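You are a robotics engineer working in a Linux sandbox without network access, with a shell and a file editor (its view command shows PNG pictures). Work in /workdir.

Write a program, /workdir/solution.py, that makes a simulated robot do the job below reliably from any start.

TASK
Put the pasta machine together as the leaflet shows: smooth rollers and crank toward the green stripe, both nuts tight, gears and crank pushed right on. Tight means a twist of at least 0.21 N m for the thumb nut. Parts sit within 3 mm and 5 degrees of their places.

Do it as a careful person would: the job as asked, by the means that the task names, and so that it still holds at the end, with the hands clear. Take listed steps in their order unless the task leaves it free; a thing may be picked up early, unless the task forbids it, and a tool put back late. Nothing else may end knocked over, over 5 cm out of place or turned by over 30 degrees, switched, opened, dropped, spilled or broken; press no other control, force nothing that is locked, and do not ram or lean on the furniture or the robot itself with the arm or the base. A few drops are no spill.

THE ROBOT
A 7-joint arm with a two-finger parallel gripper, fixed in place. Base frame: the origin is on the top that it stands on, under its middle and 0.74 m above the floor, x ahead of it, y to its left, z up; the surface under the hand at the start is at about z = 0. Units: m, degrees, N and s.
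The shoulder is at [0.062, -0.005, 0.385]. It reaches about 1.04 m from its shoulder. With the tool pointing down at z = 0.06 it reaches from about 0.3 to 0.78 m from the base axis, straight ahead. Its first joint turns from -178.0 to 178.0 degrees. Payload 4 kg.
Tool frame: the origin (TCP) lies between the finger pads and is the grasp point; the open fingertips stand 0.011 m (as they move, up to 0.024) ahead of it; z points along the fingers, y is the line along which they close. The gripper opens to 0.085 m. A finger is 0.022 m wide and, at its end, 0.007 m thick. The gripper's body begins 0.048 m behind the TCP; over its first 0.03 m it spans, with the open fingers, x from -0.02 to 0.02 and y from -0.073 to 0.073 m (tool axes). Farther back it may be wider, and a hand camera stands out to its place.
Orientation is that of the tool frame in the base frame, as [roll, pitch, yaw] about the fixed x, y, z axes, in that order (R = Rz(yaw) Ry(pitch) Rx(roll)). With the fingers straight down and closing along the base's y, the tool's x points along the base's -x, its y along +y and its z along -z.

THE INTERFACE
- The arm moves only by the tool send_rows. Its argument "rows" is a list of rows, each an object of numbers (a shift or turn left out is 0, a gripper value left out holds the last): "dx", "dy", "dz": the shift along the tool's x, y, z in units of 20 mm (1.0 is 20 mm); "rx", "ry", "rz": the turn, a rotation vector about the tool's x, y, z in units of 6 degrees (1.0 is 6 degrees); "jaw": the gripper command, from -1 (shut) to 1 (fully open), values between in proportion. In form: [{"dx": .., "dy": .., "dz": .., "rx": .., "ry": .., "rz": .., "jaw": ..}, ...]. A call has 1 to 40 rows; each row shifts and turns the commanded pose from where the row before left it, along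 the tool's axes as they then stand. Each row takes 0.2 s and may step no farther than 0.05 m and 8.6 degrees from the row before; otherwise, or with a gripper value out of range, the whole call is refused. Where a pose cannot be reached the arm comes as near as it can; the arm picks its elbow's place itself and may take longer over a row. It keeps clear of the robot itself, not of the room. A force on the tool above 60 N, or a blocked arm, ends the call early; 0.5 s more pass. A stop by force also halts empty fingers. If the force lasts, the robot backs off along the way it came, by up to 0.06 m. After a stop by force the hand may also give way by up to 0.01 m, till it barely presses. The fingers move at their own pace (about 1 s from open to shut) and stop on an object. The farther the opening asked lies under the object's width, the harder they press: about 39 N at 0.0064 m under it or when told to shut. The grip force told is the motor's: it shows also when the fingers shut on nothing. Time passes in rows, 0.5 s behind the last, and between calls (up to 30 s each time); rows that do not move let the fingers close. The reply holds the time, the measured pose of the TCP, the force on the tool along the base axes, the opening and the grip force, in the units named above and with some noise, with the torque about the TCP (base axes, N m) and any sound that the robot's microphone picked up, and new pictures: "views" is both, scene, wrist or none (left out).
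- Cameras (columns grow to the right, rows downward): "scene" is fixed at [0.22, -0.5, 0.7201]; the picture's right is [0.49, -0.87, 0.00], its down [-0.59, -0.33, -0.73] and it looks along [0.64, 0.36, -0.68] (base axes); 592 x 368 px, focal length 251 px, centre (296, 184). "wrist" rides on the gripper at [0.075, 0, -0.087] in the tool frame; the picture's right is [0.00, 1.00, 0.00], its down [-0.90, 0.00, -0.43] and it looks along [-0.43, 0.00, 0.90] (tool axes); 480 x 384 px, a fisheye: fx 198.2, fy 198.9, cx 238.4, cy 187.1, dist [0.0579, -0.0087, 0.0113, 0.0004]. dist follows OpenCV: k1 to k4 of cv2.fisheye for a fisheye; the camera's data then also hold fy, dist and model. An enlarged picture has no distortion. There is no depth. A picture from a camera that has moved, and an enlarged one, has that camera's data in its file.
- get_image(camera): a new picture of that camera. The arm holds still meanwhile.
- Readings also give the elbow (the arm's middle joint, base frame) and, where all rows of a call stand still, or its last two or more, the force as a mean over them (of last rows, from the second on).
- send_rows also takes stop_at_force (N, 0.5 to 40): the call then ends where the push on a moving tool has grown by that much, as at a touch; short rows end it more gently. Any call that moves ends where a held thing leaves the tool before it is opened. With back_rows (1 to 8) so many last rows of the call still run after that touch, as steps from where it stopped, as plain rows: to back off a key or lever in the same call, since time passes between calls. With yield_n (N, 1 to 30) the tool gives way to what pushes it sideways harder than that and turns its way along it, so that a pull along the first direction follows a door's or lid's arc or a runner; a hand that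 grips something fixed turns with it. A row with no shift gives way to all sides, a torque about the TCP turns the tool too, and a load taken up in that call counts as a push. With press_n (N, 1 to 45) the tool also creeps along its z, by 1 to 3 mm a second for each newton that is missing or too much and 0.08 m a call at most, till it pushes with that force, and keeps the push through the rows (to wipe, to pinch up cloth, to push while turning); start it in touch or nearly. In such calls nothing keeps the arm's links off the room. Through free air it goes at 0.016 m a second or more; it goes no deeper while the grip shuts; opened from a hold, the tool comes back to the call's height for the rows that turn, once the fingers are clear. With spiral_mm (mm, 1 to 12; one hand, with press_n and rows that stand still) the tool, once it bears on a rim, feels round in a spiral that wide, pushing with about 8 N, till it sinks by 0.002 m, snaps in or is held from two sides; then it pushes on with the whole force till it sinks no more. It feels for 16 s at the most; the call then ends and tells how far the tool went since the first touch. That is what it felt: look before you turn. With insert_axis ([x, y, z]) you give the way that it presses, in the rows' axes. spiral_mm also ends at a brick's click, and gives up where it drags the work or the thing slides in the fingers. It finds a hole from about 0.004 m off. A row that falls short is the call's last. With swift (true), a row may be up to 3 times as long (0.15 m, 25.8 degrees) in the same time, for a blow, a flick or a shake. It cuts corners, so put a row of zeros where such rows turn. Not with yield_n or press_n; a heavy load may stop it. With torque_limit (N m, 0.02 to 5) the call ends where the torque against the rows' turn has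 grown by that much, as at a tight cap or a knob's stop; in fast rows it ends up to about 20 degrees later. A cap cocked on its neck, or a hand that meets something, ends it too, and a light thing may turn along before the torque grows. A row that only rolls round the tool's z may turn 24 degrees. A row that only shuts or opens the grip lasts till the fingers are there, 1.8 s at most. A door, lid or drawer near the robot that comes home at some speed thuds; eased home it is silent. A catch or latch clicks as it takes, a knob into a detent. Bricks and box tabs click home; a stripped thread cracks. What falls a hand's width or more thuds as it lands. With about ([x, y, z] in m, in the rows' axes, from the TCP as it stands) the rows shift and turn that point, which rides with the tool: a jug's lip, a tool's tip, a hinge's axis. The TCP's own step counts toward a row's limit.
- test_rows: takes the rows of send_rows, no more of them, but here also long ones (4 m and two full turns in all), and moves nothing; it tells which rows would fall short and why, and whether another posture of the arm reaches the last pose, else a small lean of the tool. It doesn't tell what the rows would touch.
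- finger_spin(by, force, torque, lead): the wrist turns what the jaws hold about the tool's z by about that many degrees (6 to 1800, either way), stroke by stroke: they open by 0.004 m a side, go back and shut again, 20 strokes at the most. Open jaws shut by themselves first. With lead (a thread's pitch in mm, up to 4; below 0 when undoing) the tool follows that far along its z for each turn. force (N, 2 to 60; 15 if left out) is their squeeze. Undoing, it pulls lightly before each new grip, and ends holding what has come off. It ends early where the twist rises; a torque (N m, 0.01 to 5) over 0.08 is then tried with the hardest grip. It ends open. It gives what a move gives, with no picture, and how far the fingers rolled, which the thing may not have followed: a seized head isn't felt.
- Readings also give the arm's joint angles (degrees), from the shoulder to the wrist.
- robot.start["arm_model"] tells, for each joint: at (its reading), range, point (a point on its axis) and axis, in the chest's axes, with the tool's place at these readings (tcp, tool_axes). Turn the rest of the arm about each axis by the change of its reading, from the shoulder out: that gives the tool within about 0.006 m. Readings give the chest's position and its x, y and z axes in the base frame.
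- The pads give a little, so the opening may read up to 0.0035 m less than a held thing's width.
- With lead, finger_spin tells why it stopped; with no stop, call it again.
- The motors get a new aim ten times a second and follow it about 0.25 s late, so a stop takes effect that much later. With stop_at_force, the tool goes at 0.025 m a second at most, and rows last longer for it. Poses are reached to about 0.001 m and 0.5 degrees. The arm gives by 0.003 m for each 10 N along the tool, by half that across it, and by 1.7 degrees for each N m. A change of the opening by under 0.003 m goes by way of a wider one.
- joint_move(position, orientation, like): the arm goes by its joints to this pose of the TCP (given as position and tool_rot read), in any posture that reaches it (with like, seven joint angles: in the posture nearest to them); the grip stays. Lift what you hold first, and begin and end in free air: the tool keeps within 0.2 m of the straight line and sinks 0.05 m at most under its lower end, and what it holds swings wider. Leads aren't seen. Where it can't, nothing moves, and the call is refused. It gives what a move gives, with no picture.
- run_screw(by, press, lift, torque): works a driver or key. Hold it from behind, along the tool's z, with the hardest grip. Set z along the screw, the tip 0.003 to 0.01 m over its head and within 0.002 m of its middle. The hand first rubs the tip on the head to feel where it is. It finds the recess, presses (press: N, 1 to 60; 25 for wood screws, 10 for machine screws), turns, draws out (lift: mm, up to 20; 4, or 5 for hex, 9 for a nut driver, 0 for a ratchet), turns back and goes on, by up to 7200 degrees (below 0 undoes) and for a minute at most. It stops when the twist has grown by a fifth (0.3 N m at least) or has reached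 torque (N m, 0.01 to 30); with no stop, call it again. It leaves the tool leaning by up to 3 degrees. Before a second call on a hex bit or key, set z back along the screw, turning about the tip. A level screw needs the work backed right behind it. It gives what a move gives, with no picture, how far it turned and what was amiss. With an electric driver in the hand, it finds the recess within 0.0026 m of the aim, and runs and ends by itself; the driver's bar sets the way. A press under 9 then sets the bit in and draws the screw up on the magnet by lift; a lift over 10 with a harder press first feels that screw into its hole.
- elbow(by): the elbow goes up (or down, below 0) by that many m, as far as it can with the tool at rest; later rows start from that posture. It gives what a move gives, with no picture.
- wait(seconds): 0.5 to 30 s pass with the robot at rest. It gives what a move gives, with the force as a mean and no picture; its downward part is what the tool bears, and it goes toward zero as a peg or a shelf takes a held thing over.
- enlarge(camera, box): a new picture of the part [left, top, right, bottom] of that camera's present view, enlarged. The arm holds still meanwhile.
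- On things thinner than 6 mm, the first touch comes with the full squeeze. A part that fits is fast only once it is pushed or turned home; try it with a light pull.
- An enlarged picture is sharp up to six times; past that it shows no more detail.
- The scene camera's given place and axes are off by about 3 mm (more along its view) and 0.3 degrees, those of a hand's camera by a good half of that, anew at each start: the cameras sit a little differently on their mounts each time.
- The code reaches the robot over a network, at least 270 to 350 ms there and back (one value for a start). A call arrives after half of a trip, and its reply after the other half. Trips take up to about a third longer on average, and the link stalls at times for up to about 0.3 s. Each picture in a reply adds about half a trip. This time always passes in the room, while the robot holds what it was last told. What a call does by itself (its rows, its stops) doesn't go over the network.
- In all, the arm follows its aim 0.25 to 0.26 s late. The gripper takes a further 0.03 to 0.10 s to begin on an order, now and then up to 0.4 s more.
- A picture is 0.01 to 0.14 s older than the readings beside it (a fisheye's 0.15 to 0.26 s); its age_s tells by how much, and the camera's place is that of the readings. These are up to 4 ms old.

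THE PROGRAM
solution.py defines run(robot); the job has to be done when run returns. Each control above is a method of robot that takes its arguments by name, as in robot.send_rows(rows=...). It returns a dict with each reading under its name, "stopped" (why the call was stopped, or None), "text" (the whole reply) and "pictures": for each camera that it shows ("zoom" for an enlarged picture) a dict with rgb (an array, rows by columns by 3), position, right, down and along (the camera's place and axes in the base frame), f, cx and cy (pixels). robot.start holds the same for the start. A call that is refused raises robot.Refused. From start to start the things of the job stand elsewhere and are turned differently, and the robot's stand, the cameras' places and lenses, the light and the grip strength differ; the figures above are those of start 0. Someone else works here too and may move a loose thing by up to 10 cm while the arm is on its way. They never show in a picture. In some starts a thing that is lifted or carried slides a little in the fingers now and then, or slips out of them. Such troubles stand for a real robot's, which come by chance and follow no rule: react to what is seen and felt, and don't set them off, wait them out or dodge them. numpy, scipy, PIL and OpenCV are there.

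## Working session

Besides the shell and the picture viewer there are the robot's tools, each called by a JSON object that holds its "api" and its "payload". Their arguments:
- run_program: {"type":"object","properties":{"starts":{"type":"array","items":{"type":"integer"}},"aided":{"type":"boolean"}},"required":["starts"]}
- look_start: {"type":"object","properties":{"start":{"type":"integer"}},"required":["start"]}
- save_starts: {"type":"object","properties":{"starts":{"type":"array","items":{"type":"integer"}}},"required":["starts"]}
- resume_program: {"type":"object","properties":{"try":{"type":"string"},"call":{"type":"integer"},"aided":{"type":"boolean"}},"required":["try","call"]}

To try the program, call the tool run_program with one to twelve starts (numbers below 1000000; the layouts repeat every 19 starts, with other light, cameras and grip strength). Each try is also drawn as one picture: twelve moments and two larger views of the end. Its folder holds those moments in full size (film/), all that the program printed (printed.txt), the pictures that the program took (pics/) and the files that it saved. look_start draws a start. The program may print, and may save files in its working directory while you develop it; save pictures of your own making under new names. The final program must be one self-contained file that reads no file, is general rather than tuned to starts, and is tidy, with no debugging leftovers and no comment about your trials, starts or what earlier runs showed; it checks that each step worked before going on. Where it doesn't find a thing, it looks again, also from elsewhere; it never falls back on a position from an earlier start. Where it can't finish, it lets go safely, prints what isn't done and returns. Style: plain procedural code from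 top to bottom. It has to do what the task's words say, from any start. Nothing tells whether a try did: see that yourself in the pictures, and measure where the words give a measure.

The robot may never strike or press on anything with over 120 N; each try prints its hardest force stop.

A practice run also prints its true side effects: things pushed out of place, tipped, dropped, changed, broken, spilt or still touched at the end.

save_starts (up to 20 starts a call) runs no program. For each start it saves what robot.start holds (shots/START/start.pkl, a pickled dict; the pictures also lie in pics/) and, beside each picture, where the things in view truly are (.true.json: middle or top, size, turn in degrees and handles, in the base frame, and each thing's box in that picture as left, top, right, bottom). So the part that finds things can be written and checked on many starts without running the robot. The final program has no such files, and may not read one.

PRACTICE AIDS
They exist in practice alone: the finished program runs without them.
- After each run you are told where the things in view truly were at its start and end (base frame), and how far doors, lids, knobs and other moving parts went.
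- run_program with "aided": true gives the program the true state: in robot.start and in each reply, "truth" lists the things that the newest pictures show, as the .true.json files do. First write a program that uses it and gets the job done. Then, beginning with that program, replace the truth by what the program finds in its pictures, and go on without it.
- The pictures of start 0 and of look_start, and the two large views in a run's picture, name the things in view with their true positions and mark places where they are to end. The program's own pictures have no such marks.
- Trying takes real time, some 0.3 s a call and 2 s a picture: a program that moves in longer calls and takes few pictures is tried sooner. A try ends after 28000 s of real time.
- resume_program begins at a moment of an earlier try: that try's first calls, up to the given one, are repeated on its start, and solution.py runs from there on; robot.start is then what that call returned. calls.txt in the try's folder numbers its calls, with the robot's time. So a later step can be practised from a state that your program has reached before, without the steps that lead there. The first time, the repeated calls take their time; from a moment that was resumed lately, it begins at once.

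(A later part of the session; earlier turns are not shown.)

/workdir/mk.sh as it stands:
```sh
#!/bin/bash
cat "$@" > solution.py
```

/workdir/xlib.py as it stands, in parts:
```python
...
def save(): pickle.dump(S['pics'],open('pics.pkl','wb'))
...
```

View /workdir/tmp/a.png

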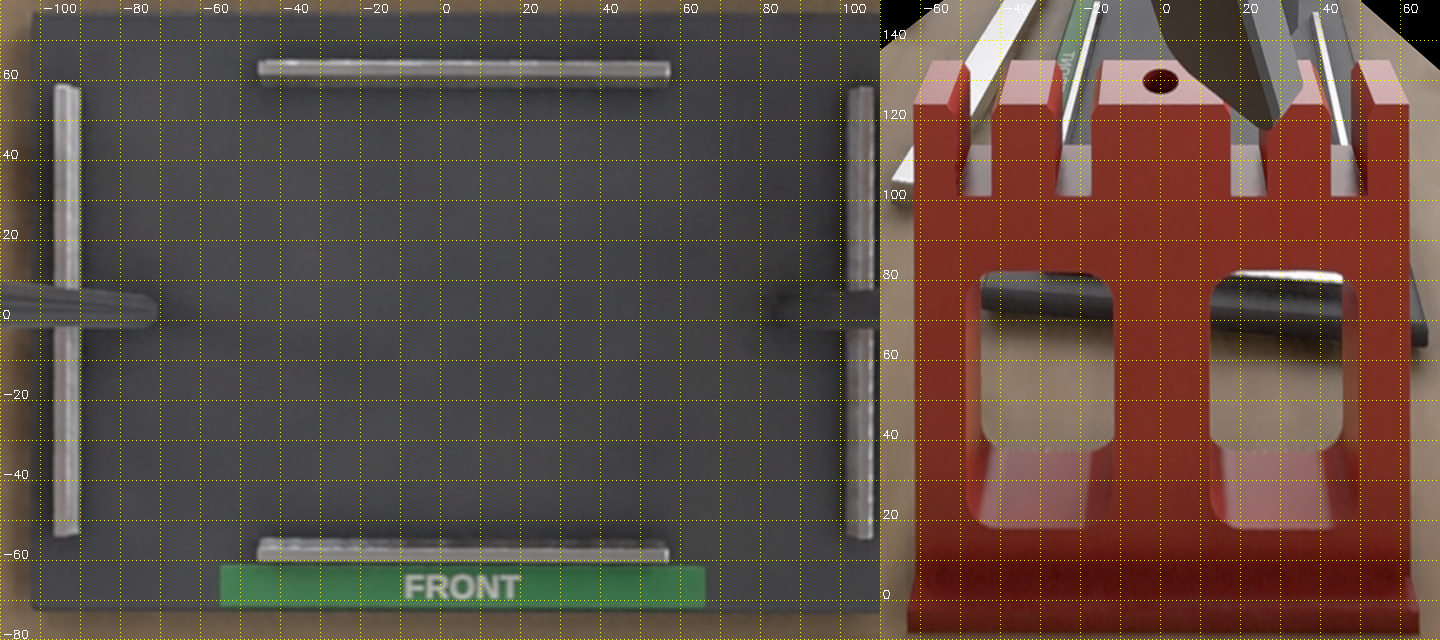

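```bash
cd /workdir; cat > vis.py <<'E'
import numpy as np, cv2
from scipy.spatial.transform import Rotation as Rot
X,Y,Z=np.eye(3)
def rot(axis,deg):
    x,y,z=axis; a=np.radians(deg); c,s=np.cos(a),np.sin(a); C=1-c
    return np.array([[c+x*x*C,x*y*C-z*s,x*z*C+y*s],[y*x*C+z*s,c+y*y*C,y*z*C-x*s],[z*x*C-y*s,z*y*C+x*s,c+z*z*C]])
def pose(p=(0,0,0),R=None):
    T=np.eye(4); T[:3,3]=p
    if R is not None: T[:3,:3]=R
    return T
def inv(T): return pose(-T[:3,:3].T@T[:3,3],T[:3,:3].T)
def apply(T,p): return np.asarray(p)@T[:3,:3].T+T[:3,3]
def unit(v): return v/np.linalg.norm(v,axis=-1,keepdims=True)
def twist(v): return pose(v[:3],Rot.from_rotvec(v[3:]).as_matrix())
def shape(): return dict(lines=[],rings=[],rods=[],solids=[])
def add_loop(m,pts,closed=True):
    pts=np.array(pts,float)/1000
    for i in range(len(pts)-(0 if closed else 1)): m['lines'].append((pts[i],pts[(i+1)%len(pts)]))
def add_block(m,x,y,z,edges=True):
    lo=np.array([x[0],y[0],z[0]])/1000; hi=np.array([x[1],y[1],z[1]])/1000
    m['solids'].append((np.vstack([np.eye(3),-np.eye(3)]),np.r_[hi,-lo]))
    if edges: add_prism(m,[(y[0],z[0]),(y[1],z[0]),(y[1],z[1]),(y[0],z[1])],x)
def add_prism(m,profile,x):
    for a in x: add_loop(m,[(a,y,z) for y,z in profile])
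    for y,z in profile: add_loop(m,[(x[0],y,z),(x[1],y,z)],False)
def across(a):
    u=unit(np.cross(a,Z if abs(a[2])<0.9 else X)); return u,np.cross(a,u)
def add_ring(m,c,axis,r): m['rings'].append((np.array(c,float)/1000,np.array(axis,float),r/1000))
def add_rod(m,a,b,r,ends=(1,1)):
    ax=unit(np.array(b,float)-a)
    for c,e in zip((a,b),ends):
        if e: add_ring(m,c,ax,r)
    a=np.array(a,float)/1000; b=np.array(b,float)/1000; r=r/1000
    m['rods'].append((a,b,r)); u,v=across(ax); t=np.arange(12)*np.pi/6
    n=np.outer(np.cos(t),u)+np.outer(np.sin(t),v)
    m['solids'].append((np.vstack([n,ax,-ax]),np.r_[n@a+r*0.966,ax@b,-ax@a]))
def outline(m,eye,step,counts=None):
    P=[];D=[];N=[]; it=iter(counts) if counts else None
    def cnt(L): n=next(it) if it else max(1,int(L/step)); N.append(n); return (np.arange(n)+0.5)/n
    lines=list(m['lines'])
    for a,b,r in m['rods']:
        ax=unit(b-a); e=eye-a; e=e-ax*(e@ax); d=max(np.linalg.norm(e),r*1.01); e=unit(e); s=np.cross(ax,e)
        for k in (-1,1):
            o=r*(e*r/d+k*s*np.sqrt(1-(r/d)**2)); lines.append((a+o,b+o))
    for a,b in lines:
        t=cnt(np.linalg.norm(b-a)); P.append(a+t[:,None]*(b-a)); D.append(np.tile(unit(b-a),(len(t),1)))
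    for c,ax,r in m['rings']:
        u,v=across(ax); t=cnt(max(2*np.pi*r*1.5,16*step))*2*np.pi
        P.append(c+r*(np.outer(np.cos(t),u)+np.outer(np.sin(t),v))); D.append(np.outer(-np.sin(t),u)+np.outer(np.cos(t),v))
    return np.vstack(P),np.vstack(D),N
def hidden(P,eye,solids,shrink=0.0003):
    h=np.zeros(len(P),bool); d=eye-P
    for n,o in solids:
        den=d@n.T; num=o-shrink-P@n.T
        t=num/np.where(np.abs(den)<1e-12,1e-12,den)
        h|=np.maximum(np.where(den<0,t,-np.inf).max(1),0)<np.minimum(np.where(den>=0,t,np.inf).min(1),1)
    return h
def view_of(pic):
    A=Rot.from_matrix(np.stack([pic['right'],pic['down'],pic['along']],1)).as_matrix()
    img=np.sqrt(pic['rgb'].astype(np.float32)+4)*10
    return dict(raw=pose(pic['position'],A),f=pic['f'],c=np.array([pic['cx'],pic['cy']])-0.5,rgb=pic['rgb'],img=cv2.GaussianBlur(img,(0,0),0.7))
def project(v,Pc): return v['f']*Pc[...,:2]/np.maximum(Pc[...,2:],1e-3)+v['c']
def sample(img,uv):
    uv=uv.astype(np.float32); return cv2.remap(img,uv[...,0],uv[...,1],cv2.INTER_LINEAR,borderMode=cv2.BORDER_REPLICATE)
def find_edges(v,uv,nrm,reach):
    s=np.arange(-np.ceil(reach)-1.5,np.ceil(reach)+1.6,0.5); tan=nrm[:,::-1]*[1,-1]
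    line=uv[:,None]+s[None,:,None]*nrm[:,None]
    prof=sum(sample(v['img'],line+k*tan[:,None]) for k in (-1.5,0,1.5))/3
    g=np.linalg.norm(prof[:,2:]-prof[:,:-2],axis=2); s=s[1:-1]
    a,b,c=g[:,:-2],g[:,1:-1],g[:,2:]; s=s[1:-1]
    score=np.where((b>=a)&(b>=c),np.sqrt(b)*np.exp(-0.5*(s/(0.7*reach))**2),0)
    k=score.argmax(1); i=np.arange(len(k)); a,b,c=a[i,k],b[i,k],c[i,k]
    off=s[k]+0.25*np.clip((a-c)/np.minimum(a-2*b+c,-1e-6),-1,1)
    return off,np.where(score[i,k]>0,b,0)
E
cat > dims.py <<'E'
exec(open('vis.py').read())
import pickle
from scipy.optimize import least_squares
def fitdims(build,dims,free,T,views,cal,fitcal=False,dof=(0,1,5),reaches=(10,6,4,3,2,2),step=0.002):
    dims=dict(dims)
    for reach in reaches:
        obs=[]; m=build(dims)
        for v in views:
            K=inv(v['raw']@twist(cal))@T; eye=inv(K)[:3,3]
            P,D,N=outline(m,eye,step); uv=project(v,apply(K,P)); t=unit(project(v,apply(K,P+D*1e-4))-uv); n=t[:,::-1]*[1,-1]
            ok=~hidden(P,eye,m['solids'])&(uv>4).all(1)&(uv<475).all(1)
            off,g=find_edges(v,uv,n,reach); ok&=g>3
            obs.append((v,N,ok,uv+off[:,None]*n,n,np.sqrt(np.minimum(g/12,1))))
        def un(x):
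            d=dict(dims); d.update({k:dims[k]+x[i] for i,k in enumerate(free)}); w=np.zeros(6); w[list(dof)]=x[len(free):len(free)+len(dof)]*1e-3
            return d,T@twist(w),cal+(x[-6:]*1e-3 if fitcal else 0)
        def res(x,split=False):
            d,TT,c=un(x); m=build(d); o=[]
            for v,N,ok,q,n,w in obs:
                K=inv(v['raw']@twist(c))@TT; P,D,_=outline(m,inv(K)[:3,3],step,N)
                o.append((((project(v,apply(K,P))-q)*n).sum(1)*w)[ok])
            return o if split else np.r_[np.concatenate(o),x[:len(free)]*0.1]
        x=least_squares(res,np.zeros(len(free)+len(dof)+6*fitcal),loss='cauchy',f_scale=reach/5,max_nfev=12,diff_step=None).x
        r=res(x,True); dims,T,cal=un(x)
    print({k:round(float(dims[k]),2) for k in free},'pos',np.round(T[:3,3],4),'eul',np.round(Rot.from_matrix(T[:3,:3]).as_euler('xyz',degrees=True),2),'med',[round(float(np.median(abs(a))),2) for a in r])
    if fitcal: print('cal',cal[:3]*1000,np.degrees(cal[3:]))
    return dims,T,cal
def draw(m,T,v,cal,sc=1.0,im=None):
    K=inv(v['raw']@twist(cal))@T; eye=inv(K)[:3,3]; P,D,N=outline(m,eye,0.0012); uv=project(v,apply(K,P))[~hidden(P,eye,m['solids'])]
    if im is None: im=cv2.resize(np.uint8(255*(v['rgb'][...,::-1]/255.)**0.7),None,fx=sc,fy=sc,interpolation=cv2.INTER_CUBIC)
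    for u in np.round((uv+.5)*sc-.5).astype(int):
        if 0<=u[0]<im.shape[1] and 0<=u[1]<im.shape[0]: im[u[1],u[0]]=(0,255,0)
    return im
def base(d):
    m=shape(); t=d['t']; add_block(m,(-d['L'],d['L']),(-d['W'],d['W']),(0,t),False)
    add_loop(m,[(-d['L'],-d['W'],t),(d['L'],-d['W'],t),(d['L'],d['W'],t),(-d['L'],d['W'],t)])
    add_loop(m,[(-d['gl'],-d['g0'],d['gz']),(d['gl'],-d['g0'],d['gz']),(d['gl'],-d['g1'],d['gz']),(-d['gl'],-d['g1'],d['gz'])])
    for s in (-1,1):
        add_rod(m,(s*d['sx'],0,t),(s*d['sx'],0,d['sh']),d['sr'],(0,1))
        add_block(m,sorted((s*d['a0'],s*d['a1'])),(-d['al'],d['al']),(t,d['ah']))
        add_block(m,(-d['bl'],d['bl']),sorted((s*d['b0'],s*d['b1'])),(t,d['bh']))
    return m
def frame(d):
    m=shape(); h=d['h']; pr=[(-d['w'],d['fh']),(-d['w'],h)]
    for y in (-d['y2'],-d['y1'],d['y1'],d['y2']):
        s=d['s']; pr+=[(y-s-d['cw'],h),(y-s,h-d['ch']),(y-s,d['sb']),(y+s,d['sb']),(y+s,h-d['ch']),(y+s+d['cw'],h)]
    pr+=[(d['w'],h),(d['w'],d['fh'])]; x=(-d['t'],d['t'])
    add_prism(m,pr,x); add_block(m,(-d['fw'],d['fw']),(-d['w'],d['w']),(0,d['fh'])); add_ring(m,(0,0,h),Z,d['hr'])
    add_block(m,x,(-62,62),(0,101),False)
    for y in ((-62,-51.5),(-42.5,-26.5),(-17.5,17.5),(26.5,42.5),(51.5,62)): add_block(m,x,y,(0,123),False)
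    return m
def chute(d):
    m=shape(); w=d['w'];f=d['f']
    add_prism(m,[(-w,0),(-w,d['e']),(-f,d['h1']),(-f,d['h']),(f,d['h']),(f,d['h1']),(w,d['e']),(w,0)],(-d['L'],d['L']))
    add_block(m,(-d['L'],d['L']),(-f,f),(0,d['h']),False)
    n=np.array([0,d['h1']-d['e'],w-f]); n=unit(n); o=n@[0,w,d['e']]/1000
    m['solids'].append((np.array([n,n*[1,-1,1],X,-X,-Z]),np.array([o,o,d['L']/1000,d['L']/1000,0])))
    return m
def bar(d):
    m=shape(); add_block(m,(-d['t'],d['t']),(-d['w'],d['w']),(d['z0'],d['h'])); add_ring(m,(0,0,d['h']),Z,d['hr'])
    for y in (-47,-22,22,47): add_block(m,(-d['lt'],d['lt']),(y-d['lw'],y+d['lw']),(0,d['z0']))
    return m
def roller(d):
    m=shape(); add_rod(m,(-d['b'],0,d['r']),(d['b'],0,d['r']),d['r'])
    for s in (-1,1): add_rod(m,(s*d['b'],0,d['r']),(s*d['L'],0,d['r']),d['sr'],(0,1))
    return m
def tie(d):
    m=shape(); add_block(m,(-d['L'],d['L']),(-d['w'],d['w']),(0,d['h']))
    for s in (-1,1): add_ring(m,(s*d['sx'],0,d['h']),Z,d['hr'])
    return m
def nut(d):
    m=shape(); add_rod(m,(0,0,0),(0,0,d['h']),d['r']); add_ring(m,(0,0,d['h']),Z,d['hr']); return m
def crank(d):
    m=shape(); z=d['r']
    add_rod(m,(0,0,z),(d['hl'],0,z),d['r']); add_ring(m,(0,0,z),X,d['hr'])
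    add_block(m,(d['a0'],d['a1']),(8,d['al']),(z-d['aw'],z+d['aw']))
    add_rod(m,(d['a1'],d['hy'],d['hz']),(d['L'],d['hy'],d['hz']),d['wr'])
    return m
if __name__=='__main__':
    P=pickle.load(open('runs/005_start1/pics.pkl','rb')); V=lambda s:[view_of(P[n]) for n in P if n.startswith(s)]
    cal=np.load('tmp/c1.npy'); ims=[]
    def go(b,d,T,name,show,skip=(),**k):
        global cal
        vs=V(name); d,T,cal=fitdims(b,d,[x for x in d if x not in skip],T,vs,cal,**k)
        for i in show: ims.append(draw(b(d),T,vs[i],cal))
    go(base,dict(t=8,L=107,W=74.5,gl=60,g0=64,g1=74,gz=8,sx=80,sh=168,sr=4,a0=95.5,a1=101.5,al=56,ah=12,bl=51,b0=56.5,b1=62,bh=12),pose([0.468+0.0016,0.091+0.0055,0],rot(Z,45)),'base',(1,2),fitcal=True)
    go(frame,dict(h=124,w=62,fh=5,y1=22,y2=47,s=4.5,cw=3,ch=5,sb=101,t=8,fw=14,hr=4.7),pose([0.362,-0.025,0],rot(Z,40)),'frame',(3,))
    go(chute,dict(w=55,f=5,e=2,h1=42,h=62,L=64),pose([0.172,-0.173,0],rot(Z,-97)),'chute',(1,))
    go(bar,dict(t=8,w=62,z0=14,h=23,hr=4.7,lt=7,lw=4),pose([0.557,0.366,0],rot(Z,98)),'bar',(1,))
    go(roller,dict(b=70,r=12,L=108,sr=4),pose([0.398,-0.271,0],rot(Z,41)),'roll',(1,))
    go(tie,dict(L=94,w=9,h=10,sx=80,hr=4.7),pose([0.565,0.038,0],rot(Z,50)),'tie',())
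    go(nut,dict(h=14,r=13.7,hr=4),pose([0.329,-0.145,0]),'nut',(),dof=(0,1))
    best=None
    for yaw in (-45,135):
        T=pose([0.696,0.33,0],rot(Z,yaw))@pose([-0.039,-0.035,0]); 
        ims.append(draw(crank(dict(r=10,hl=26,hr=4,a0=20,a1=26,al=80,aw=8,hy=70,hz=10,L=78,wr=10)),T,V('crank')[0],cal))
    cv2.imwrite('tmp/a.png',np.vstack([np.hstack(ims[:4]),np.hstack(ims[4:8])]))
E
time python3 dims.py
```

```text
{'t': 16.69, 'L': 100.75, 'W': 73.76, 'gl': 60.32, 'g0': 62.62, 'g1': 73.15, 'gz': 11.35, 'sx': 80.59, 'sh': 170.89, 'sr': 4.03, 'a0': 94.3, 'a1': 100.77, 'al': 55.43, 'ah': 16.56, 'bl': 50.55, 'b0': 58.07, 'b1': 61.55, 'bh': 17.29} pos [0.4702 0.0965 0.    ] eul [ 0.    0.   45.12] med [0.2, 0.31, 0.19, 0.23, 0.25]
cal [-1.7839564   1.01820432 -3.14747801] [ 0.07197282 -0.0993981   0.04777663]
{'h': 126.22, 'w': 62.33, 'fh': 2.22, 'y1': 22.1, 'y2': 47.32, 's': 4.58, 'cw': 1.86, 'ch': 7.49, 'sb': 103.11, 't': 8.07, 'fw': 14.26, 'hr': 4.55} pos [ 0.3618 -0.0247  0.    ] eul [ 0.    0.   40.51] med [0.48, 0.21, 0.39, 0.26]
{'w': 55.06, 'f': 6.1, 'e': 5.27, 'h1': 42.92, 'h': 62.42, 'L': 64.13} pos [ 0.1722 -0.1725  0.    ] eul [  0.    0.  -96.9] med [0.49, 0.49, 0.31, 0.39]
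{'t': 8.0, 'w': 62.62, 'z0': 13.52, 'h': 22.26, 'hr': 4.94, 'lt': 8.32, 'lw': 3.83} pos [0.5568 0.367  0.    ] eul [ 0.    0.   97.96] med [0.31, 0.23, 0.6]
{'b': 71.25, 'r': 12.02, 'L': 108.14, 'sr': 3.3} pos [ 0.3979 -0.2697  0.    ] eul [ 0.  0. 41.] med [0.2, 0.35]
{'L': 95.42, 'w': 9.28, 'h': 9.32, 'sx': 81.2, 'hr': 4.81} pos [0.5646 0.0386 0.    ] eul [ 0.    0.   50.25] med [0.13, 0.21]
{'h': 14.98, 'r': 13.92, 'hr': 4.37} pos [ 0.3294 -0.1443  0.    ] eul [0. 0. 0.] med [0.6, 0.58]
real	0m21.952s
user	0m32.602s
sys	0m0.236s
```

View /workdir/tmp/a.png

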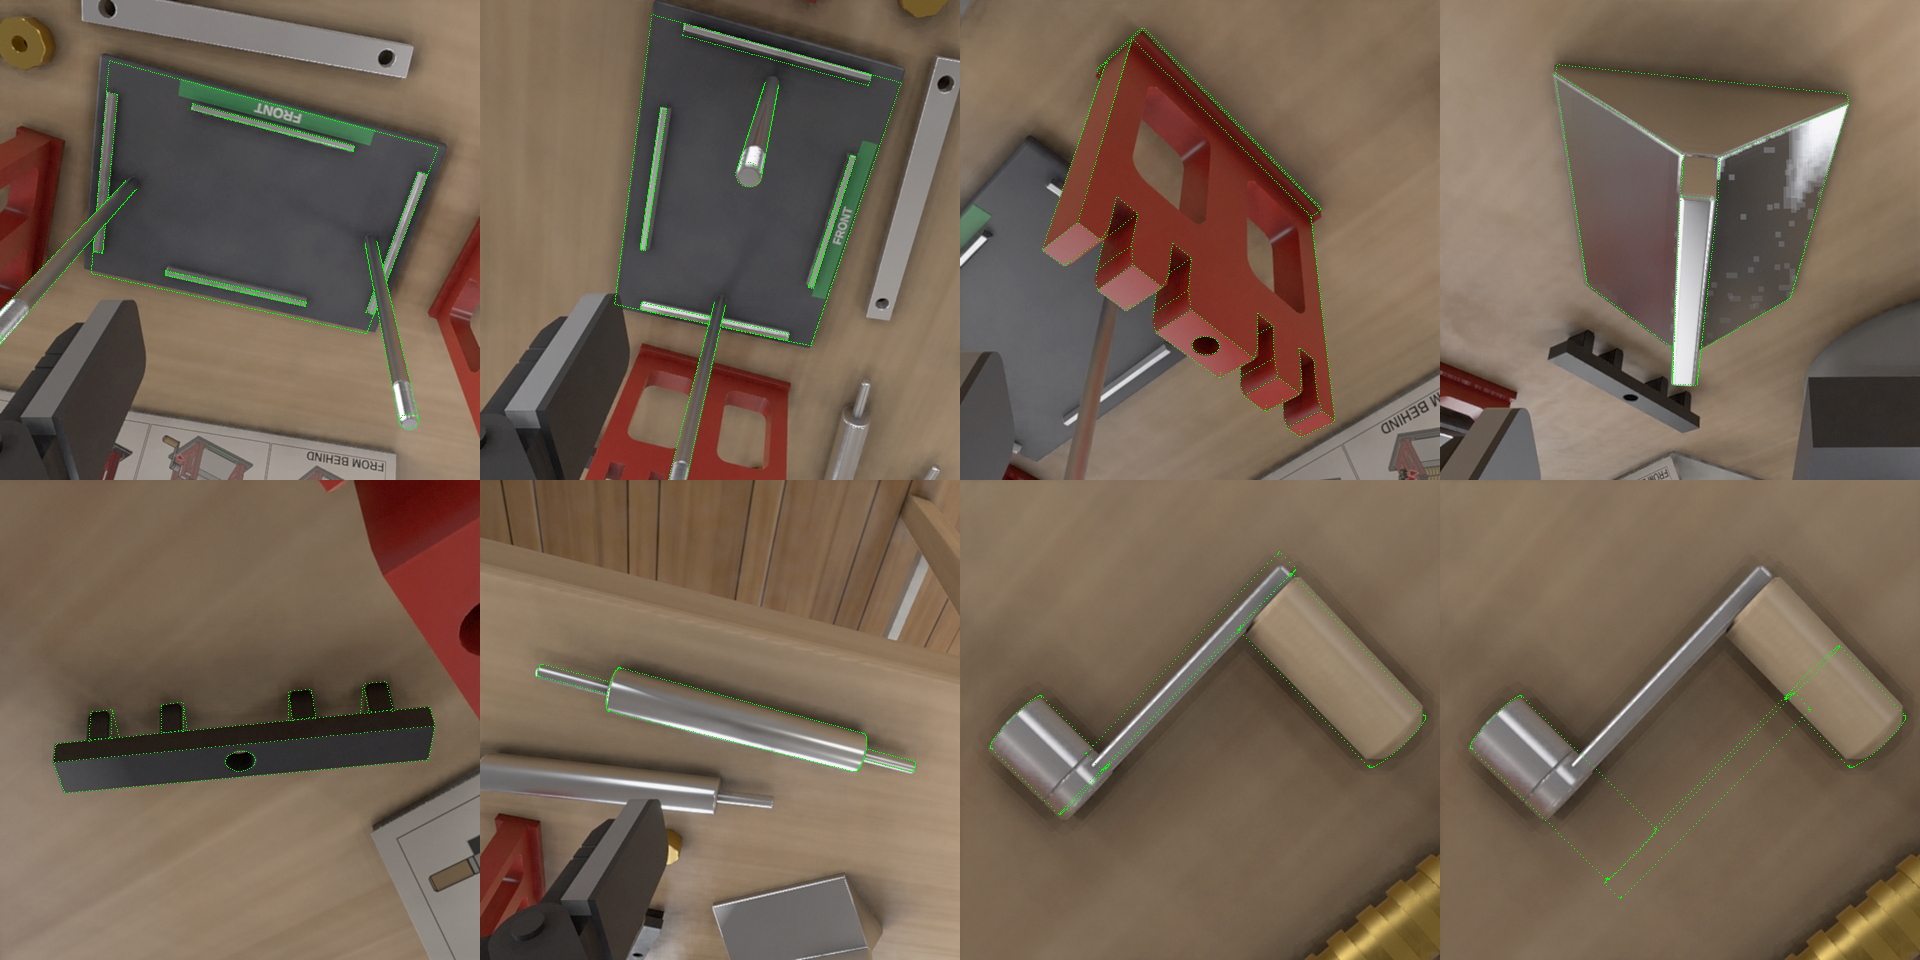

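```bash
cd /workdir; cat > t5.py <<'E'
exec(open('dims.py').read().split("if __name__")[0])
P=pickle.load(open('runs/005_start1/pics.pkl','rb')); V=lambda s:[view_of(P[n]) for n in P if n.startswith(s)]
cal=np.load('tmp/c1.npy'); ims=[]
def go(b,d,T,name,show,skip=(),**k):
    global cal
    vs=V(name); d,T,cal=fitdims(b,d,[x for x in d if x not in skip],T,vs,cal,**k)
    for i in show: ims.append(draw(b(d),T,vs[i],cal))
    return d,T
R=(4,3,2,2)
go(frame,dict(h=124,w=62,fh=4,y1=22,y2=47,s=4.5,cw=3,ch=5,sb=101,t=8,fw=14,hr=4.6),pose([0.3618,-0.0247,0],rot(Z,40.5)),'frame',(),skip=('h','w','t','fw'),fitcal=True,reaches=R)
d,T=go(base,dict(t=10,L=106,W=74,gl=60,g0=62.5,g1=73,gz=10,sx=80,sh=169,sr=4,a0=94.5,a1=100.5,al=55,ah=15,bl=50,b0=56,b1=62,bh=15),pose([0.4702,0.0965,0],rot(Z,45.1)),'base',(),reaches=R)
d['sx']=80;d['gl']=60
d,T=go(base,d,T,'base',(1,2),reaches=R,skip=('sx','gl'),fitcal=True)
np.save('tmp/c1b.npy',cal)
go(frame,dict(h=124,w=62,fh=4,y1=22,y2=47,s=4.5,cw=3,ch=5,sb=101,t=8,fw=14,hr=4.6),pose([0.3618,-0.0247,0],rot(Z,40.5)),'frame',(),reaches=R)
go(chute,dict(w=55,f=6,e=4,h1=42,h=62,L=64),pose([0.1722,-0.1725,0],rot(Z,-97)),'chute',(),reaches=R)
go(bar,dict(t=8,w=62,z0=13,h=23,hr=4.7,lt=8,lw=4),pose([0.5568,0.3665,0],rot(Z,98)),'bar',(),reaches=R)
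go(roller,dict(b=71,r=12,L=108,sr=4),pose([0.398,-0.2705,0],rot(Z,41)),'roll',(),reaches=R)
go(tie,dict(L=94,w=9,h=10,sx=80,hr=4.7),pose([0.565,0.038,0],rot(Z,50)),'tie',(),reaches=R)
go(nut,dict(h=14,r=13.7,hr=4),pose([0.329,-0.145,0]),'nut',(),dof=(0,1))
go(crank,dict(r=10,hl=28,hr=4,a0=23,a1=28,al=78,aw=8,hy=70,hz=10,L=78,wr=10),pose([0.696,0.33,0],rot(Z,-45))@pose([-0.039,-0.035,0]),'crank',(1,2),skip=('hz',))
cv2.imwrite('tmp/a.png',np.hstack(ims))
E
time python3 t5.py
```

```text
{'fh': 0.09, 'y1': 22.05, 'y2': 47.06, 's': 4.57, 'cw': 1.99, 'ch': 3.46, 'sb': 100.93, 'hr': 4.55} pos [ 0.3617 -0.0242  0.    ] eul [ 0.    0.   40.33] med [0.32, 0.17, 0.47, 0.16]
cal [-0.98603897  0.4487731   0.03498252] [ 0.14350451 -0.24783656  0.17457839]
{'t': 10.45, 'L': 106.34, 'W': 74.37, 'gl': 60.26, 'g0': 62.46, 'g1': 73.06, 'gz': 9.81, 'sx': 80.19, 'sh': 168.14, 'sr': 4.05, 'a0': 95.16, 'a1': 101.55, 'al': 55.68, 'ah': 11.11, 'bl': 50.97, 'b0': 56.19, 'b1': 62.27, 'bh': 10.63} pos [0.4705 0.0963 0.    ] eul [ 0.    0.   44.96] med [0.37, 0.49, 0.46, 0.26, 0.36]
{'t': 11.29, 'L': 106.54, 'W': 74.53, 'g0': 62.46, 'g1': 73.06, 'gz': 9.81, 'sh': 170.0, 'sr': 4.06, 'a0': 95.42, 'a1': 101.94, 'al': 55.88, 'ah': 11.48, 'bl': 51.05, 'b0': 56.24, 'b1': 62.39, 'bh': 11.83} pos [0.4704 0.0963 0.    ] eul [ 0.    0.   44.99] med [0.25, 0.32, 0.37, 0.32, 0.36]
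cal [-1.36187168  1.50240065 -1.36367516] [ 0.22154162 -0.18361861  0.16785778]
{'h': 125.4, 'w': 61.93, 'fh': 1.54, 'y1': 22.05, 'y2': 47.07, 's': 4.52, 'cw': 1.81, 'ch': 7.56, 'sb': 102.26, 't': 8.08, 'fw': 14.16, 'hr': 4.52} pos [ 0.3618 -0.0246  0.    ] eul [ 0.    0.   40.43] med [0.45, 0.36, 0.41, 0.37]
{'w': 54.88, 'f': 6.09, 'e': 4.92, 'h1': 42.47, 'h': 61.79, 'L': 64.03} pos [ 0.1722 -0.1723  0.    ] eul [  0.     0.   -97.09] med [0.47, 0.56, 0.29, 0.4]
{'t': 7.91, 'w': 62.16, 'z0': 13.79, 'h': 22.47, 'hr': 4.87, 'lt': 8.26, 'lw': 3.8} pos [0.557  0.3669 0.    ] eul [ 0.    0.   97.81] med [0.35, 0.19, 0.35]
{'b': 70.99, 'r': 11.74, 'L': 107.82, 'sr': 3.15} pos [ 0.3977 -0.2697  0.    ] eul [ 0.    0.   40.85] med [0.23, 0.27]
{'L': 94.74, 'w': 9.22, 'h': 9.45, 'sx': 80.68, 'hr': 4.8} pos [0.5646 0.0386 0.    ] eul [ 0.    0.   50.11] med [0.16, 0.24]
{'h': 14.55, 'r': 13.85, 'hr': 4.33} pos [ 0.3293 -0.144   0.    ] eul [0. 0. 0.] med [0.61, 0.6]
{'r': 10.11, 'hl': 27.83, 'hr': 5.32, 'a0': 23.03, 'a1': 27.74, 'al': 77.93, 'aw': 6.01, 'hy': 70.65, 'L': 78.03, 'wr': 10.11} pos [0.644  0.3327 0.    ] eul [  0.     0.   -44.68] med [0.97, 0.25, 0.91]
real	0m24.453s
user	0m40.927s
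sys	0m0.192s
```

View /workdir/tmp/a.png

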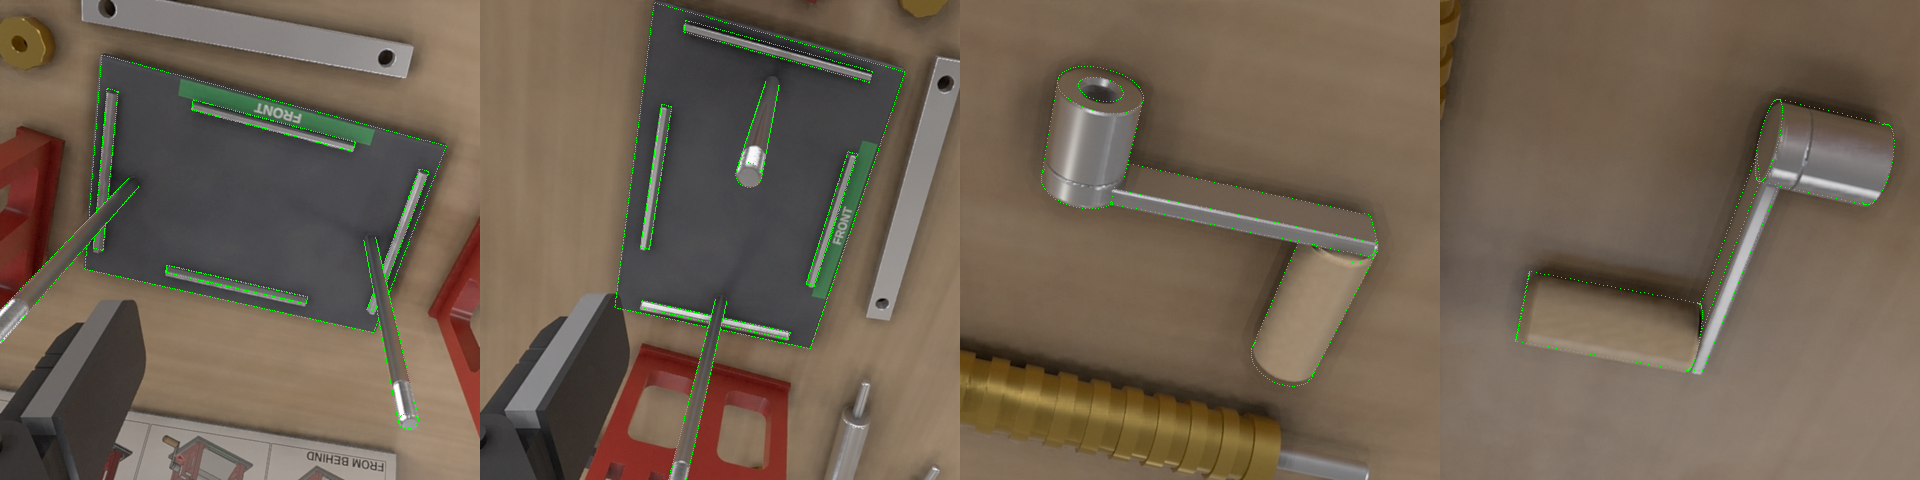

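```bash
cd /workdir
cat > t6.py <<'E'
exec(open('vis.py').read())
import pickle
ims=[]
for i in (1,9,13,14,16,10):
    M,yaw,T=pickle.load(open(f'tmp/lay{i}.pkl','rb')); s=pickle.load(open(f'shots/{i}/start.pkl','rb')); v=view_of(s['pictures']['scene'])
    K=inv(v['raw'])@pose([*M,0],rot(Z,yaw)); im=cv2.resize(v['rgb'][...,::-1],None,fx=2,fy=2)
    def poly(K,pts,c): cv2.polylines(im,[np.int32((project(v,apply(K,pts))+.5)*2)],True,c,1)
    poly(K,[(-.2,.225,0),(.2,.225,0),(.2,.36,.29),(-.2,.36,.29)],(0,255,0))
    poly(K,[(-.68,-.32,0),(.68,-.32,0),(.68,.5,0),(-.68,.5,0)],(255,255,0))
    K=inv(v['raw'])
    poly(K,[(-.14,-.1,.1),(.14,-.1,.1),(.14,.1,.1),(-.14,.1,.1)],(0,255,255))
    ims.append(cv2.resize(im,None,fx=0.55,fy=0.55,interpolation=cv2.INTER_AREA))
cv2.imwrite('tmp/a.png',np.vstack([np.hstack(ims[:3]),np.hstack(ims[3:])]))
E
python3 t6.py
```

```text
(no output)
```

View /workdir/tmp/a.png

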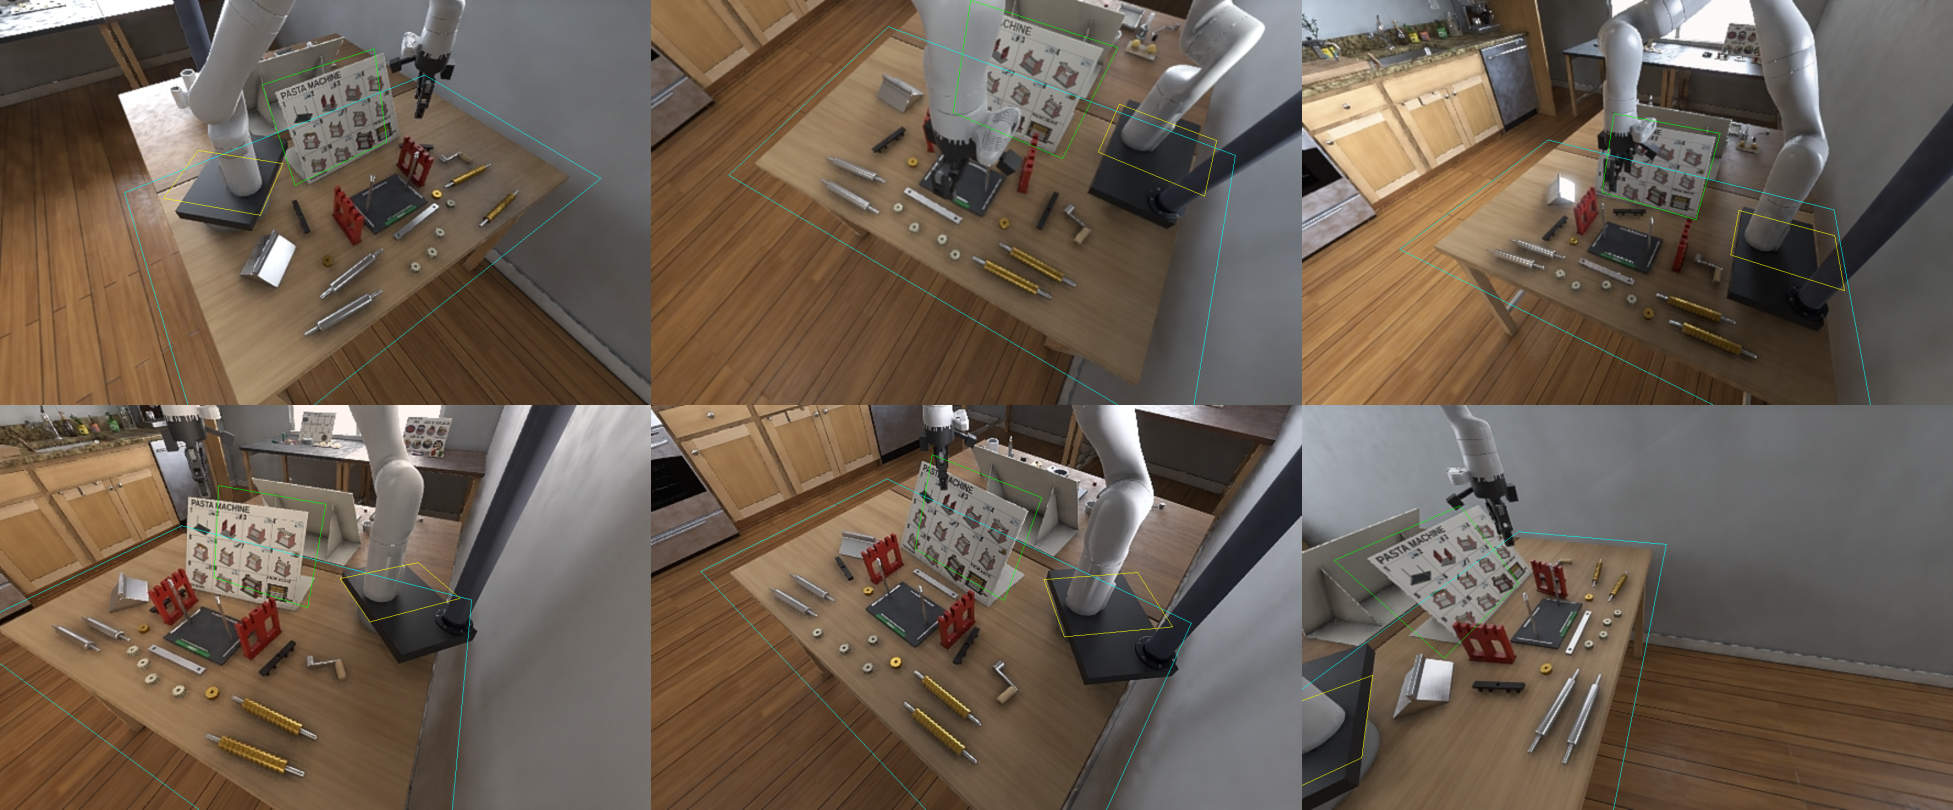

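```bash
cd /workdir; cat > t6.py <<'E'
exec(open('vis.py').read())
import pickle
np.set_printoptions(precision=3,suppress=True)
order=(1,9,13,14,16,10)
def ray(i,u,v):
    k=order.index(i); uv=(np.array([u-651*(k%3),v-405*(k//3)])+.5)/1.1-.5
    V=view_of(pickle.load(open(f'shots/{i}/start.pkl','rb'))['pictures']['scene'])
    return V['raw'][:3,3],unit(V['raw'][:3,:3]@np.r_[(uv-V['c'])/V['f'],1])
def tri(obs):
    M=np.zeros((3,3)); b=np.zeros(3)
    for o in obs: C,d=ray(*o); Q=np.eye(3)-np.outer(d,d); M+=Q; b+=Q@C
    return np.linalg.solve(M,b)
print(tri([(14,341,578),(16,1046,571),(1,250,223)]),tri([(14,396,656),(16,1082,678),(1,283,165)]))
C,d=ray(1,176,214); print(C+d*(0.1-C[2])/d[2])
for i,tl,tr,bl,br in ((1,(274,92),(384,52),(310,181),(398,141)),(13,(1608,115),(1718,131),(1610,200),(1697,217)),(10,(1368,557),(1482,504),(1452,638),(1533,570)),(14,(187,497),(309,511),(200,592),(304,609)),(16,(918,459),(1027,508),(905,560),(986,602))):
    M,yaw,T=pickle.load(open(f'tmp/lay{i}.pkl','rb')); K=inv(pose([*M,0],rot(Z,yaw)))
    o=[]
    for p in (bl,br): C,d=ray(i,*p); o.append(C+d*(0.003-C[2])/d[2])
    e=unit(o[1]-o[0])
    for p,b in ((tl,o[0]),(tr,o[1])): C,d=ray(i,*p); o.append(C+d*((b-C)@e)/(d@e))
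    print(i,*apply(K,o))
E
python3 t6.py
```

```text
[ 0.124 -0.127  0.092] [0.1   0.173 0.021]
[-0.078 -0.142  0.1  ]
1 [-0.15   0.207  0.003] [0.235 0.198 0.003] [-0.145  0.412  0.223] [0.238 0.349 0.273]
13 [-0.142  0.19   0.003] [0.202 0.237 0.003] [-0.146  0.215  0.35 ] [0.202 0.238 0.355]
10 [-0.129  0.256  0.003] [0.297 0.211 0.003] [-0.114  0.398  0.25 ] [0.314 0.367 0.261]
14 [-0.173  0.131  0.003] [0.196 0.211 0.003] [-0.193  0.222  0.293] [0.175 0.308 0.283]
16 [-0.178  0.157  0.003] [0.163 0.182 0.003] [-0.187  0.29   0.304] [0.148 0.386 0.225]
```

```bash
cd /workdir; mkdir -p src
cat > src/a_geo.py <<'E'
import cv2
import numpy as np
from scipy.spatial.transform import Rotation

X, Y, Z = np.eye(3)
MM = 0.001

# The robot, its last reading, the hand camera's correction and all that is known of the table.
S = {}


class Trouble(Exception):
    """A step did not work."""


# ---------------------------------------------------------------- poses (4 x 4 matrices)

def unit(v):
    return v / np.maximum(np.linalg.norm(v, axis=-1, keepdims=True), 1e-12)


def shift(x=0.0, y=0.0, z=0.0):
    T = np.eye(4)
    T[:3, 3] = x, y, z
    return T


def turn(axis, degrees):
    x, y, z = axis
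    K = np.array([[0, -z, y], [z, 0, -x], [-y, x, 0]])
    a = np.radians(degrees)
    T = np.eye(4)
    T[:3, :3] += np.sin(a) * K + (1 - np.cos(a)) * K @ K
    return T


def pose(place, axes):
    T = shift(*place)
    T[:3, :3] = axes
    return T


def twist(v):
    return pose(v[:3], Rotation.from_rotvec(v[3:]).as_matrix())


def untwist(T):
    return np.r_[T[:3, 3], Rotation.from_matrix(T[:3, :3]).as_rotvec()]


def inv(T):
    return pose(-T[:3, :3].T @ T[:3, 3], T[:3, :3].T)


def apply(T, points):
    return np.asarray(points) @ T[:3, :3].T + T[:3, 3]


def flat(x, y, yaw, z=0.0):
    return shift(x, y, z) @ turn(Z, yaw)


def heading(T):
    return np.degrees(np.arctan2(T[1, 0], T[0, 0]))


def apart(A, B):
    """Distance (m) and angle (degrees) between two poses."""
    d = untwist(inv(A) @ B)
    return np.linalg.norm(d[:3]), np.degrees(np.linalg.norm(d[3:]))


def across(axis):
    u = unit(np.cross(axis, Z if abs(axis[2]) < 0.9 else X))
    return u, np.cross(axis, u)


DOWN = turn(Y, 180)
E
cat > src/c_arm.py <<'E'


# ---------------------------------------------------------------- the arm

SHOULDER = np.array([0.06, 0.0, 0.385])
UPPER_ARM, FOREARM, HAND = 0.4208, 0.3143, 0.3096
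JOINT_LOW = np.array([-170, -120, -170, 14, -150, 4, -166])
JOINT_HIGH = np.array([170, 120, 170, 141, 150, 112, 166])
CAMERA = pose([0.075, 0, -0.087], [[0, -0.9021, -0.4315], [1, 0, 0], [0, -0.4315, 0.9021]])


def joints_for(T):
    """Elbow-up joint angles for a tool pose, or None where it is out of easy reach."""
    w = T[:3, 3] - HAND * T[:3, 2] - SHOULDER
    d = np.linalg.norm(w)
    if not 0.2 < d < UPPER_ARM + FOREARM:
        return None
    j1 = np.degrees(np.arctan2(w[1], w[0]))
    j2 = 90 - np.degrees(np.arcsin(w[2] / d) + np.arccos((UPPER_ARM**2 + d * d - FOREARM**2) / (2 * UPPER_ARM * d)))
    j4 = 180 - np.degrees(np.arccos((UPPER_ARM**2 + FOREARM**2 - d * d) / (2 * UPPER_ARM * FOREARM)))
    W = (turn(Z, j1) @ turn(Y, j2 + j4))[:3, :3].T @ T[:3, :3]
    j5 = -np.degrees(np.arctan2(W[1, 2], W[0, 2]))
    j6 = np.degrees(np.arccos(np.clip(W[2, 2], -1, 1)))
    j7 = np.degrees(np.arctan2(W[2, 1], W[2, 0]))
    q = np.array([j1, j2, 0, j4, j5, j6, j7])
    return q if np.all((q > JOINT_LOW) & (q < JOINT_HIGH)) else None


def tool_at(q):
    T = shift(*SHOULDER) @ turn(Z, q[0]) @ turn(Y, q[1]) @ shift(z=UPPER_ARM) @ turn(Z, -q[2])
    T = T @ turn(Y, q[3]) @ shift(z=FOREARM) @ turn(Z, -q[4]) @ turn(Y, q[5])
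    return T @ turn(Z, 180 - q[6]) @ shift(z=HAND)


def note(reply):
    """Keep the readings of a reply."""
    S["reply"] = reply
    S["tool"] = pose(reply["position"], Rotation.from_euler("xyz", reply["tool_rot"], degrees=True).as_matrix())
    S["gap"] = reply["finger_gap"]
    S["force"] = np.array(reply["contact_force"])
    S["joints"] = np.array(reply["joint angles"])
    trace(reply)
    return reply


def rows_between(A, B, step, swing):
    distance, angle = apart(A, B)
    n = int(max(1, np.ceil(distance / step), np.ceil(angle / swing)))
    d = untwist(inv(A) @ B)
    rows = []
    for i in range(n):
        move = Rotation.from_rotvec(-d[3:] * i / n).apply(d[:3]) / n / 0.02
        spin = np.degrees(d[3:]) / n / 6
        rows.append(dict(zip(("dx", "dy", "dz", "rx", "ry", "rz"), np.r_[move, spin].tolist())))
    return rows


def send(rows, **options):
    for i in range(0, len(rows), 40):
        reply = note(S["robot"].send_rows(rows=rows[i:i + 40], **options))
        if reply["stopped"]:
            break
    return reply["stopped"]


def follow(poses, step=0.04, swing=8.0, rest=0, **options):
    """Go through the poses in straight lines; returns why the arm stopped early, if it did."""
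    rows = []
    for A, B in zip([S["tool"]] + poses[:-1], poses):
        rows += rows_between(A, B, step, swing)
    return send(rows + [{"dz": 0.0}] * rest, **options)


def set_gap(gap):
    return send([{"jaw": float(np.clip(gap / 0.0425 - 1, -1, 1))}])
E
cat > src/dbg.py <<'E'


import pickle
DBG = {"pics": {}, "n": 0}
np.set_printoptions(precision=4, suppress=True, linewidth=200)
def log(*a):
    with open("log.txt", "a") as f:
        print(*a, file=f)
def fmt(T):
    return "(%.1f %.1f %.1f | %.2f %.2f %.2f)" % (*(T[:3, 3] * 1000), *Rotation.from_matrix(T[:3, :3]).as_euler("xyz", degrees=True))
def trace(reply):
    T = inv(S["machine"]) @ S["tool"] if "machine" in S else S["tool"]
    F = S["force"] @ S["machine"][:3, :3] if "machine" in S else S["force"]
    known = ("time_s", "position", "tool_rot", "contact_force", "wrist_torque", "finger_gap", "grasp_force", "joint angles", "elbow", "chest")
    extra = [l for l in reply["text"].split("\n") if not l.startswith(known)]
    log("   t%.1f" % reply["time_s"], fmt(T @ DOWN), "F", np.round(F, 1), "M", reply["wrist_torque"], "g%.1f/%.0f" % (S["gap"] * 1000, reply["grasp_force"]), "q", np.round(S["joints"]).astype(int), reply["stopped"] or "", *extra)
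def keep(name, pic, **more):
    DBG["n"] += 1
    DBG["pics"]["%03d_%s" % (DBG["n"], name)] = dict(pic, tool=S["tool"], gap=S["gap"], **more)
def dump():
    pickle.dump(DBG["pics"], open("pics.pkl", "wb"))
E
cat > e3.py <<'E'
def jgo(T):
    q=joints_for(T)
    if q is None: log('no ik'); return False
    note(S['robot'].joint_move(position=T[:3,3].tolist(),orientation=Rotation.from_matrix(T[:3,:3]).as_euler('xyz',degrees=True).tolist(),like=q.tolist())); log(q, apart(tool_at(q),T))
    return True
def run(robot):
    S['robot']=robot; note(robot.start)
    follow([shift(z=0.4-S['tool'][2,3])@S['tool']])
    sc=robot.start['pictures']['scene']; C=sc['position']
    c=np.array([0.45,-0.13,0.36]); d=unit(c-C); 
    z=unit(-Z+d*d[2]); 
    for name,x in (('side',np.cross(d,z)),('side2',-np.cross(d,z)),('front',-d),('back',d)):
        T=pose(c,np.stack([x,np.cross(z,x),z],1))@shift(z=0.04)
        if not jgo(T): continue
        for g in ((0.085,0.04,0.024,0.0) if name in('front','back') else (0.024,)):
            set_gap(g); send([{'dz':0}]*3)
            e=c-z*0.02-C; u,v=sc['cx']+sc['f']*(e@sc['right'])/(e@sc['along']),sc['cy']+sc['f']*(e@sc['down'])/(e@sc['along'])
            keep(name,robot.enlarge(camera='scene',box=[int(u-85),max(0,int(v-60)),int(u+85),int(v+60)])['pictures']['zoom'])
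    dump()
E
./mk.sh src/a_geo.py src/c_arm.py src/dbg.py e3.py
```

```text
(no output)
```

{"api": "run_program", "payload": {"starts": [7]}}

```text
start 7: the program ran to its end; ended at 79 s after 35 calls; force stops 0; side effects: none; picture: runs/006_start7/film.png
truly, at the start (base frame, m): side frame middle [0.604, -0.267, 0.062], turned 130.0 degrees; bearing bar middle [0.674, -0.265, 0.011], turned 133.0 degrees; side frame middle [0.415, 0.003, 0.062], turned 132.0 degrees; bearing bar middle [0.297, -0.092, 0.011], turned 111.0 degrees; pasta chute middle [0.721, -0.406, 0.031], turned 77.0 degrees; smooth roller middle [0.859, -0.158, 0.012], turned 46.0 degrees; roller gear middle [0.73, -0.049, 0.007], turned 62.0 degrees; smooth roller middle [0.815, -0.218, 0.012], turned 54.0 degrees; roller gear middle [0.629, -0.007, 0.007], turned 135.0 degrees; grooved roller middle [0.473, 0.261, 0.012], turned 40.0 degrees; roller gear middle [0.491, 0.071, 0.007], turned 131.0 degrees; grooved roller middle [0.444, 0.196, 0.012], turned 40.0 degrees; roller gear middle [0.647, 0.061, 0.007], turned 158.0 degrees; tie bar middle [0.425, -0.191, 0.005], turned 126.0 degrees; roller crank middle [0.276, 0.088, 0.01], turned 169.0 degrees; thumb nut middle [0.68, -0.173, 0.007], turned 139.0 degrees
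truly, at the end (base frame, m): side frame middle [0.604, -0.267, 0.062], turned 130.0 degrees; bearing bar middle [0.674, -0.265, 0.011], turned 133.0 degrees; side frame middle [0.415, 0.003, 0.062], turned 132.0 degrees; bearing bar middle [0.297, -0.092, 0.011], turned 111.0 degrees; pasta chute middle [0.721, -0.406, 0.031], turned 77.0 degrees; smooth roller middle [0.859, -0.158, 0.012], turned 46.0 degrees; roller gear middle [0.73, -0.049, 0.007], turned 62.0 degrees; smooth roller middle [0.815, -0.218, 0.012], turned 54.0 degrees; roller gear middle [0.629, -0.007, 0.007], turned 135.0 degrees; grooved roller middle [0.473, 0.261, 0.012], turned 40.0 degrees; roller gear middle [0.491, 0.071, 0.007], turned 131.0 degrees; grooved roller middle [0.444, 0.196, 0.012], turned 40.0 degrees; roller gear middle [0.647, 0.061, 0.007], turned 158.0 degrees; tie bar middle [0.425, -0.191, 0.005], turned 126.0 degrees; roller crank middle [0.276, 0.088, 0.01], turned 169.0 degrees; thumb nut middle [0.68, -0.173, 0.007], turned 139.0 degrees
```

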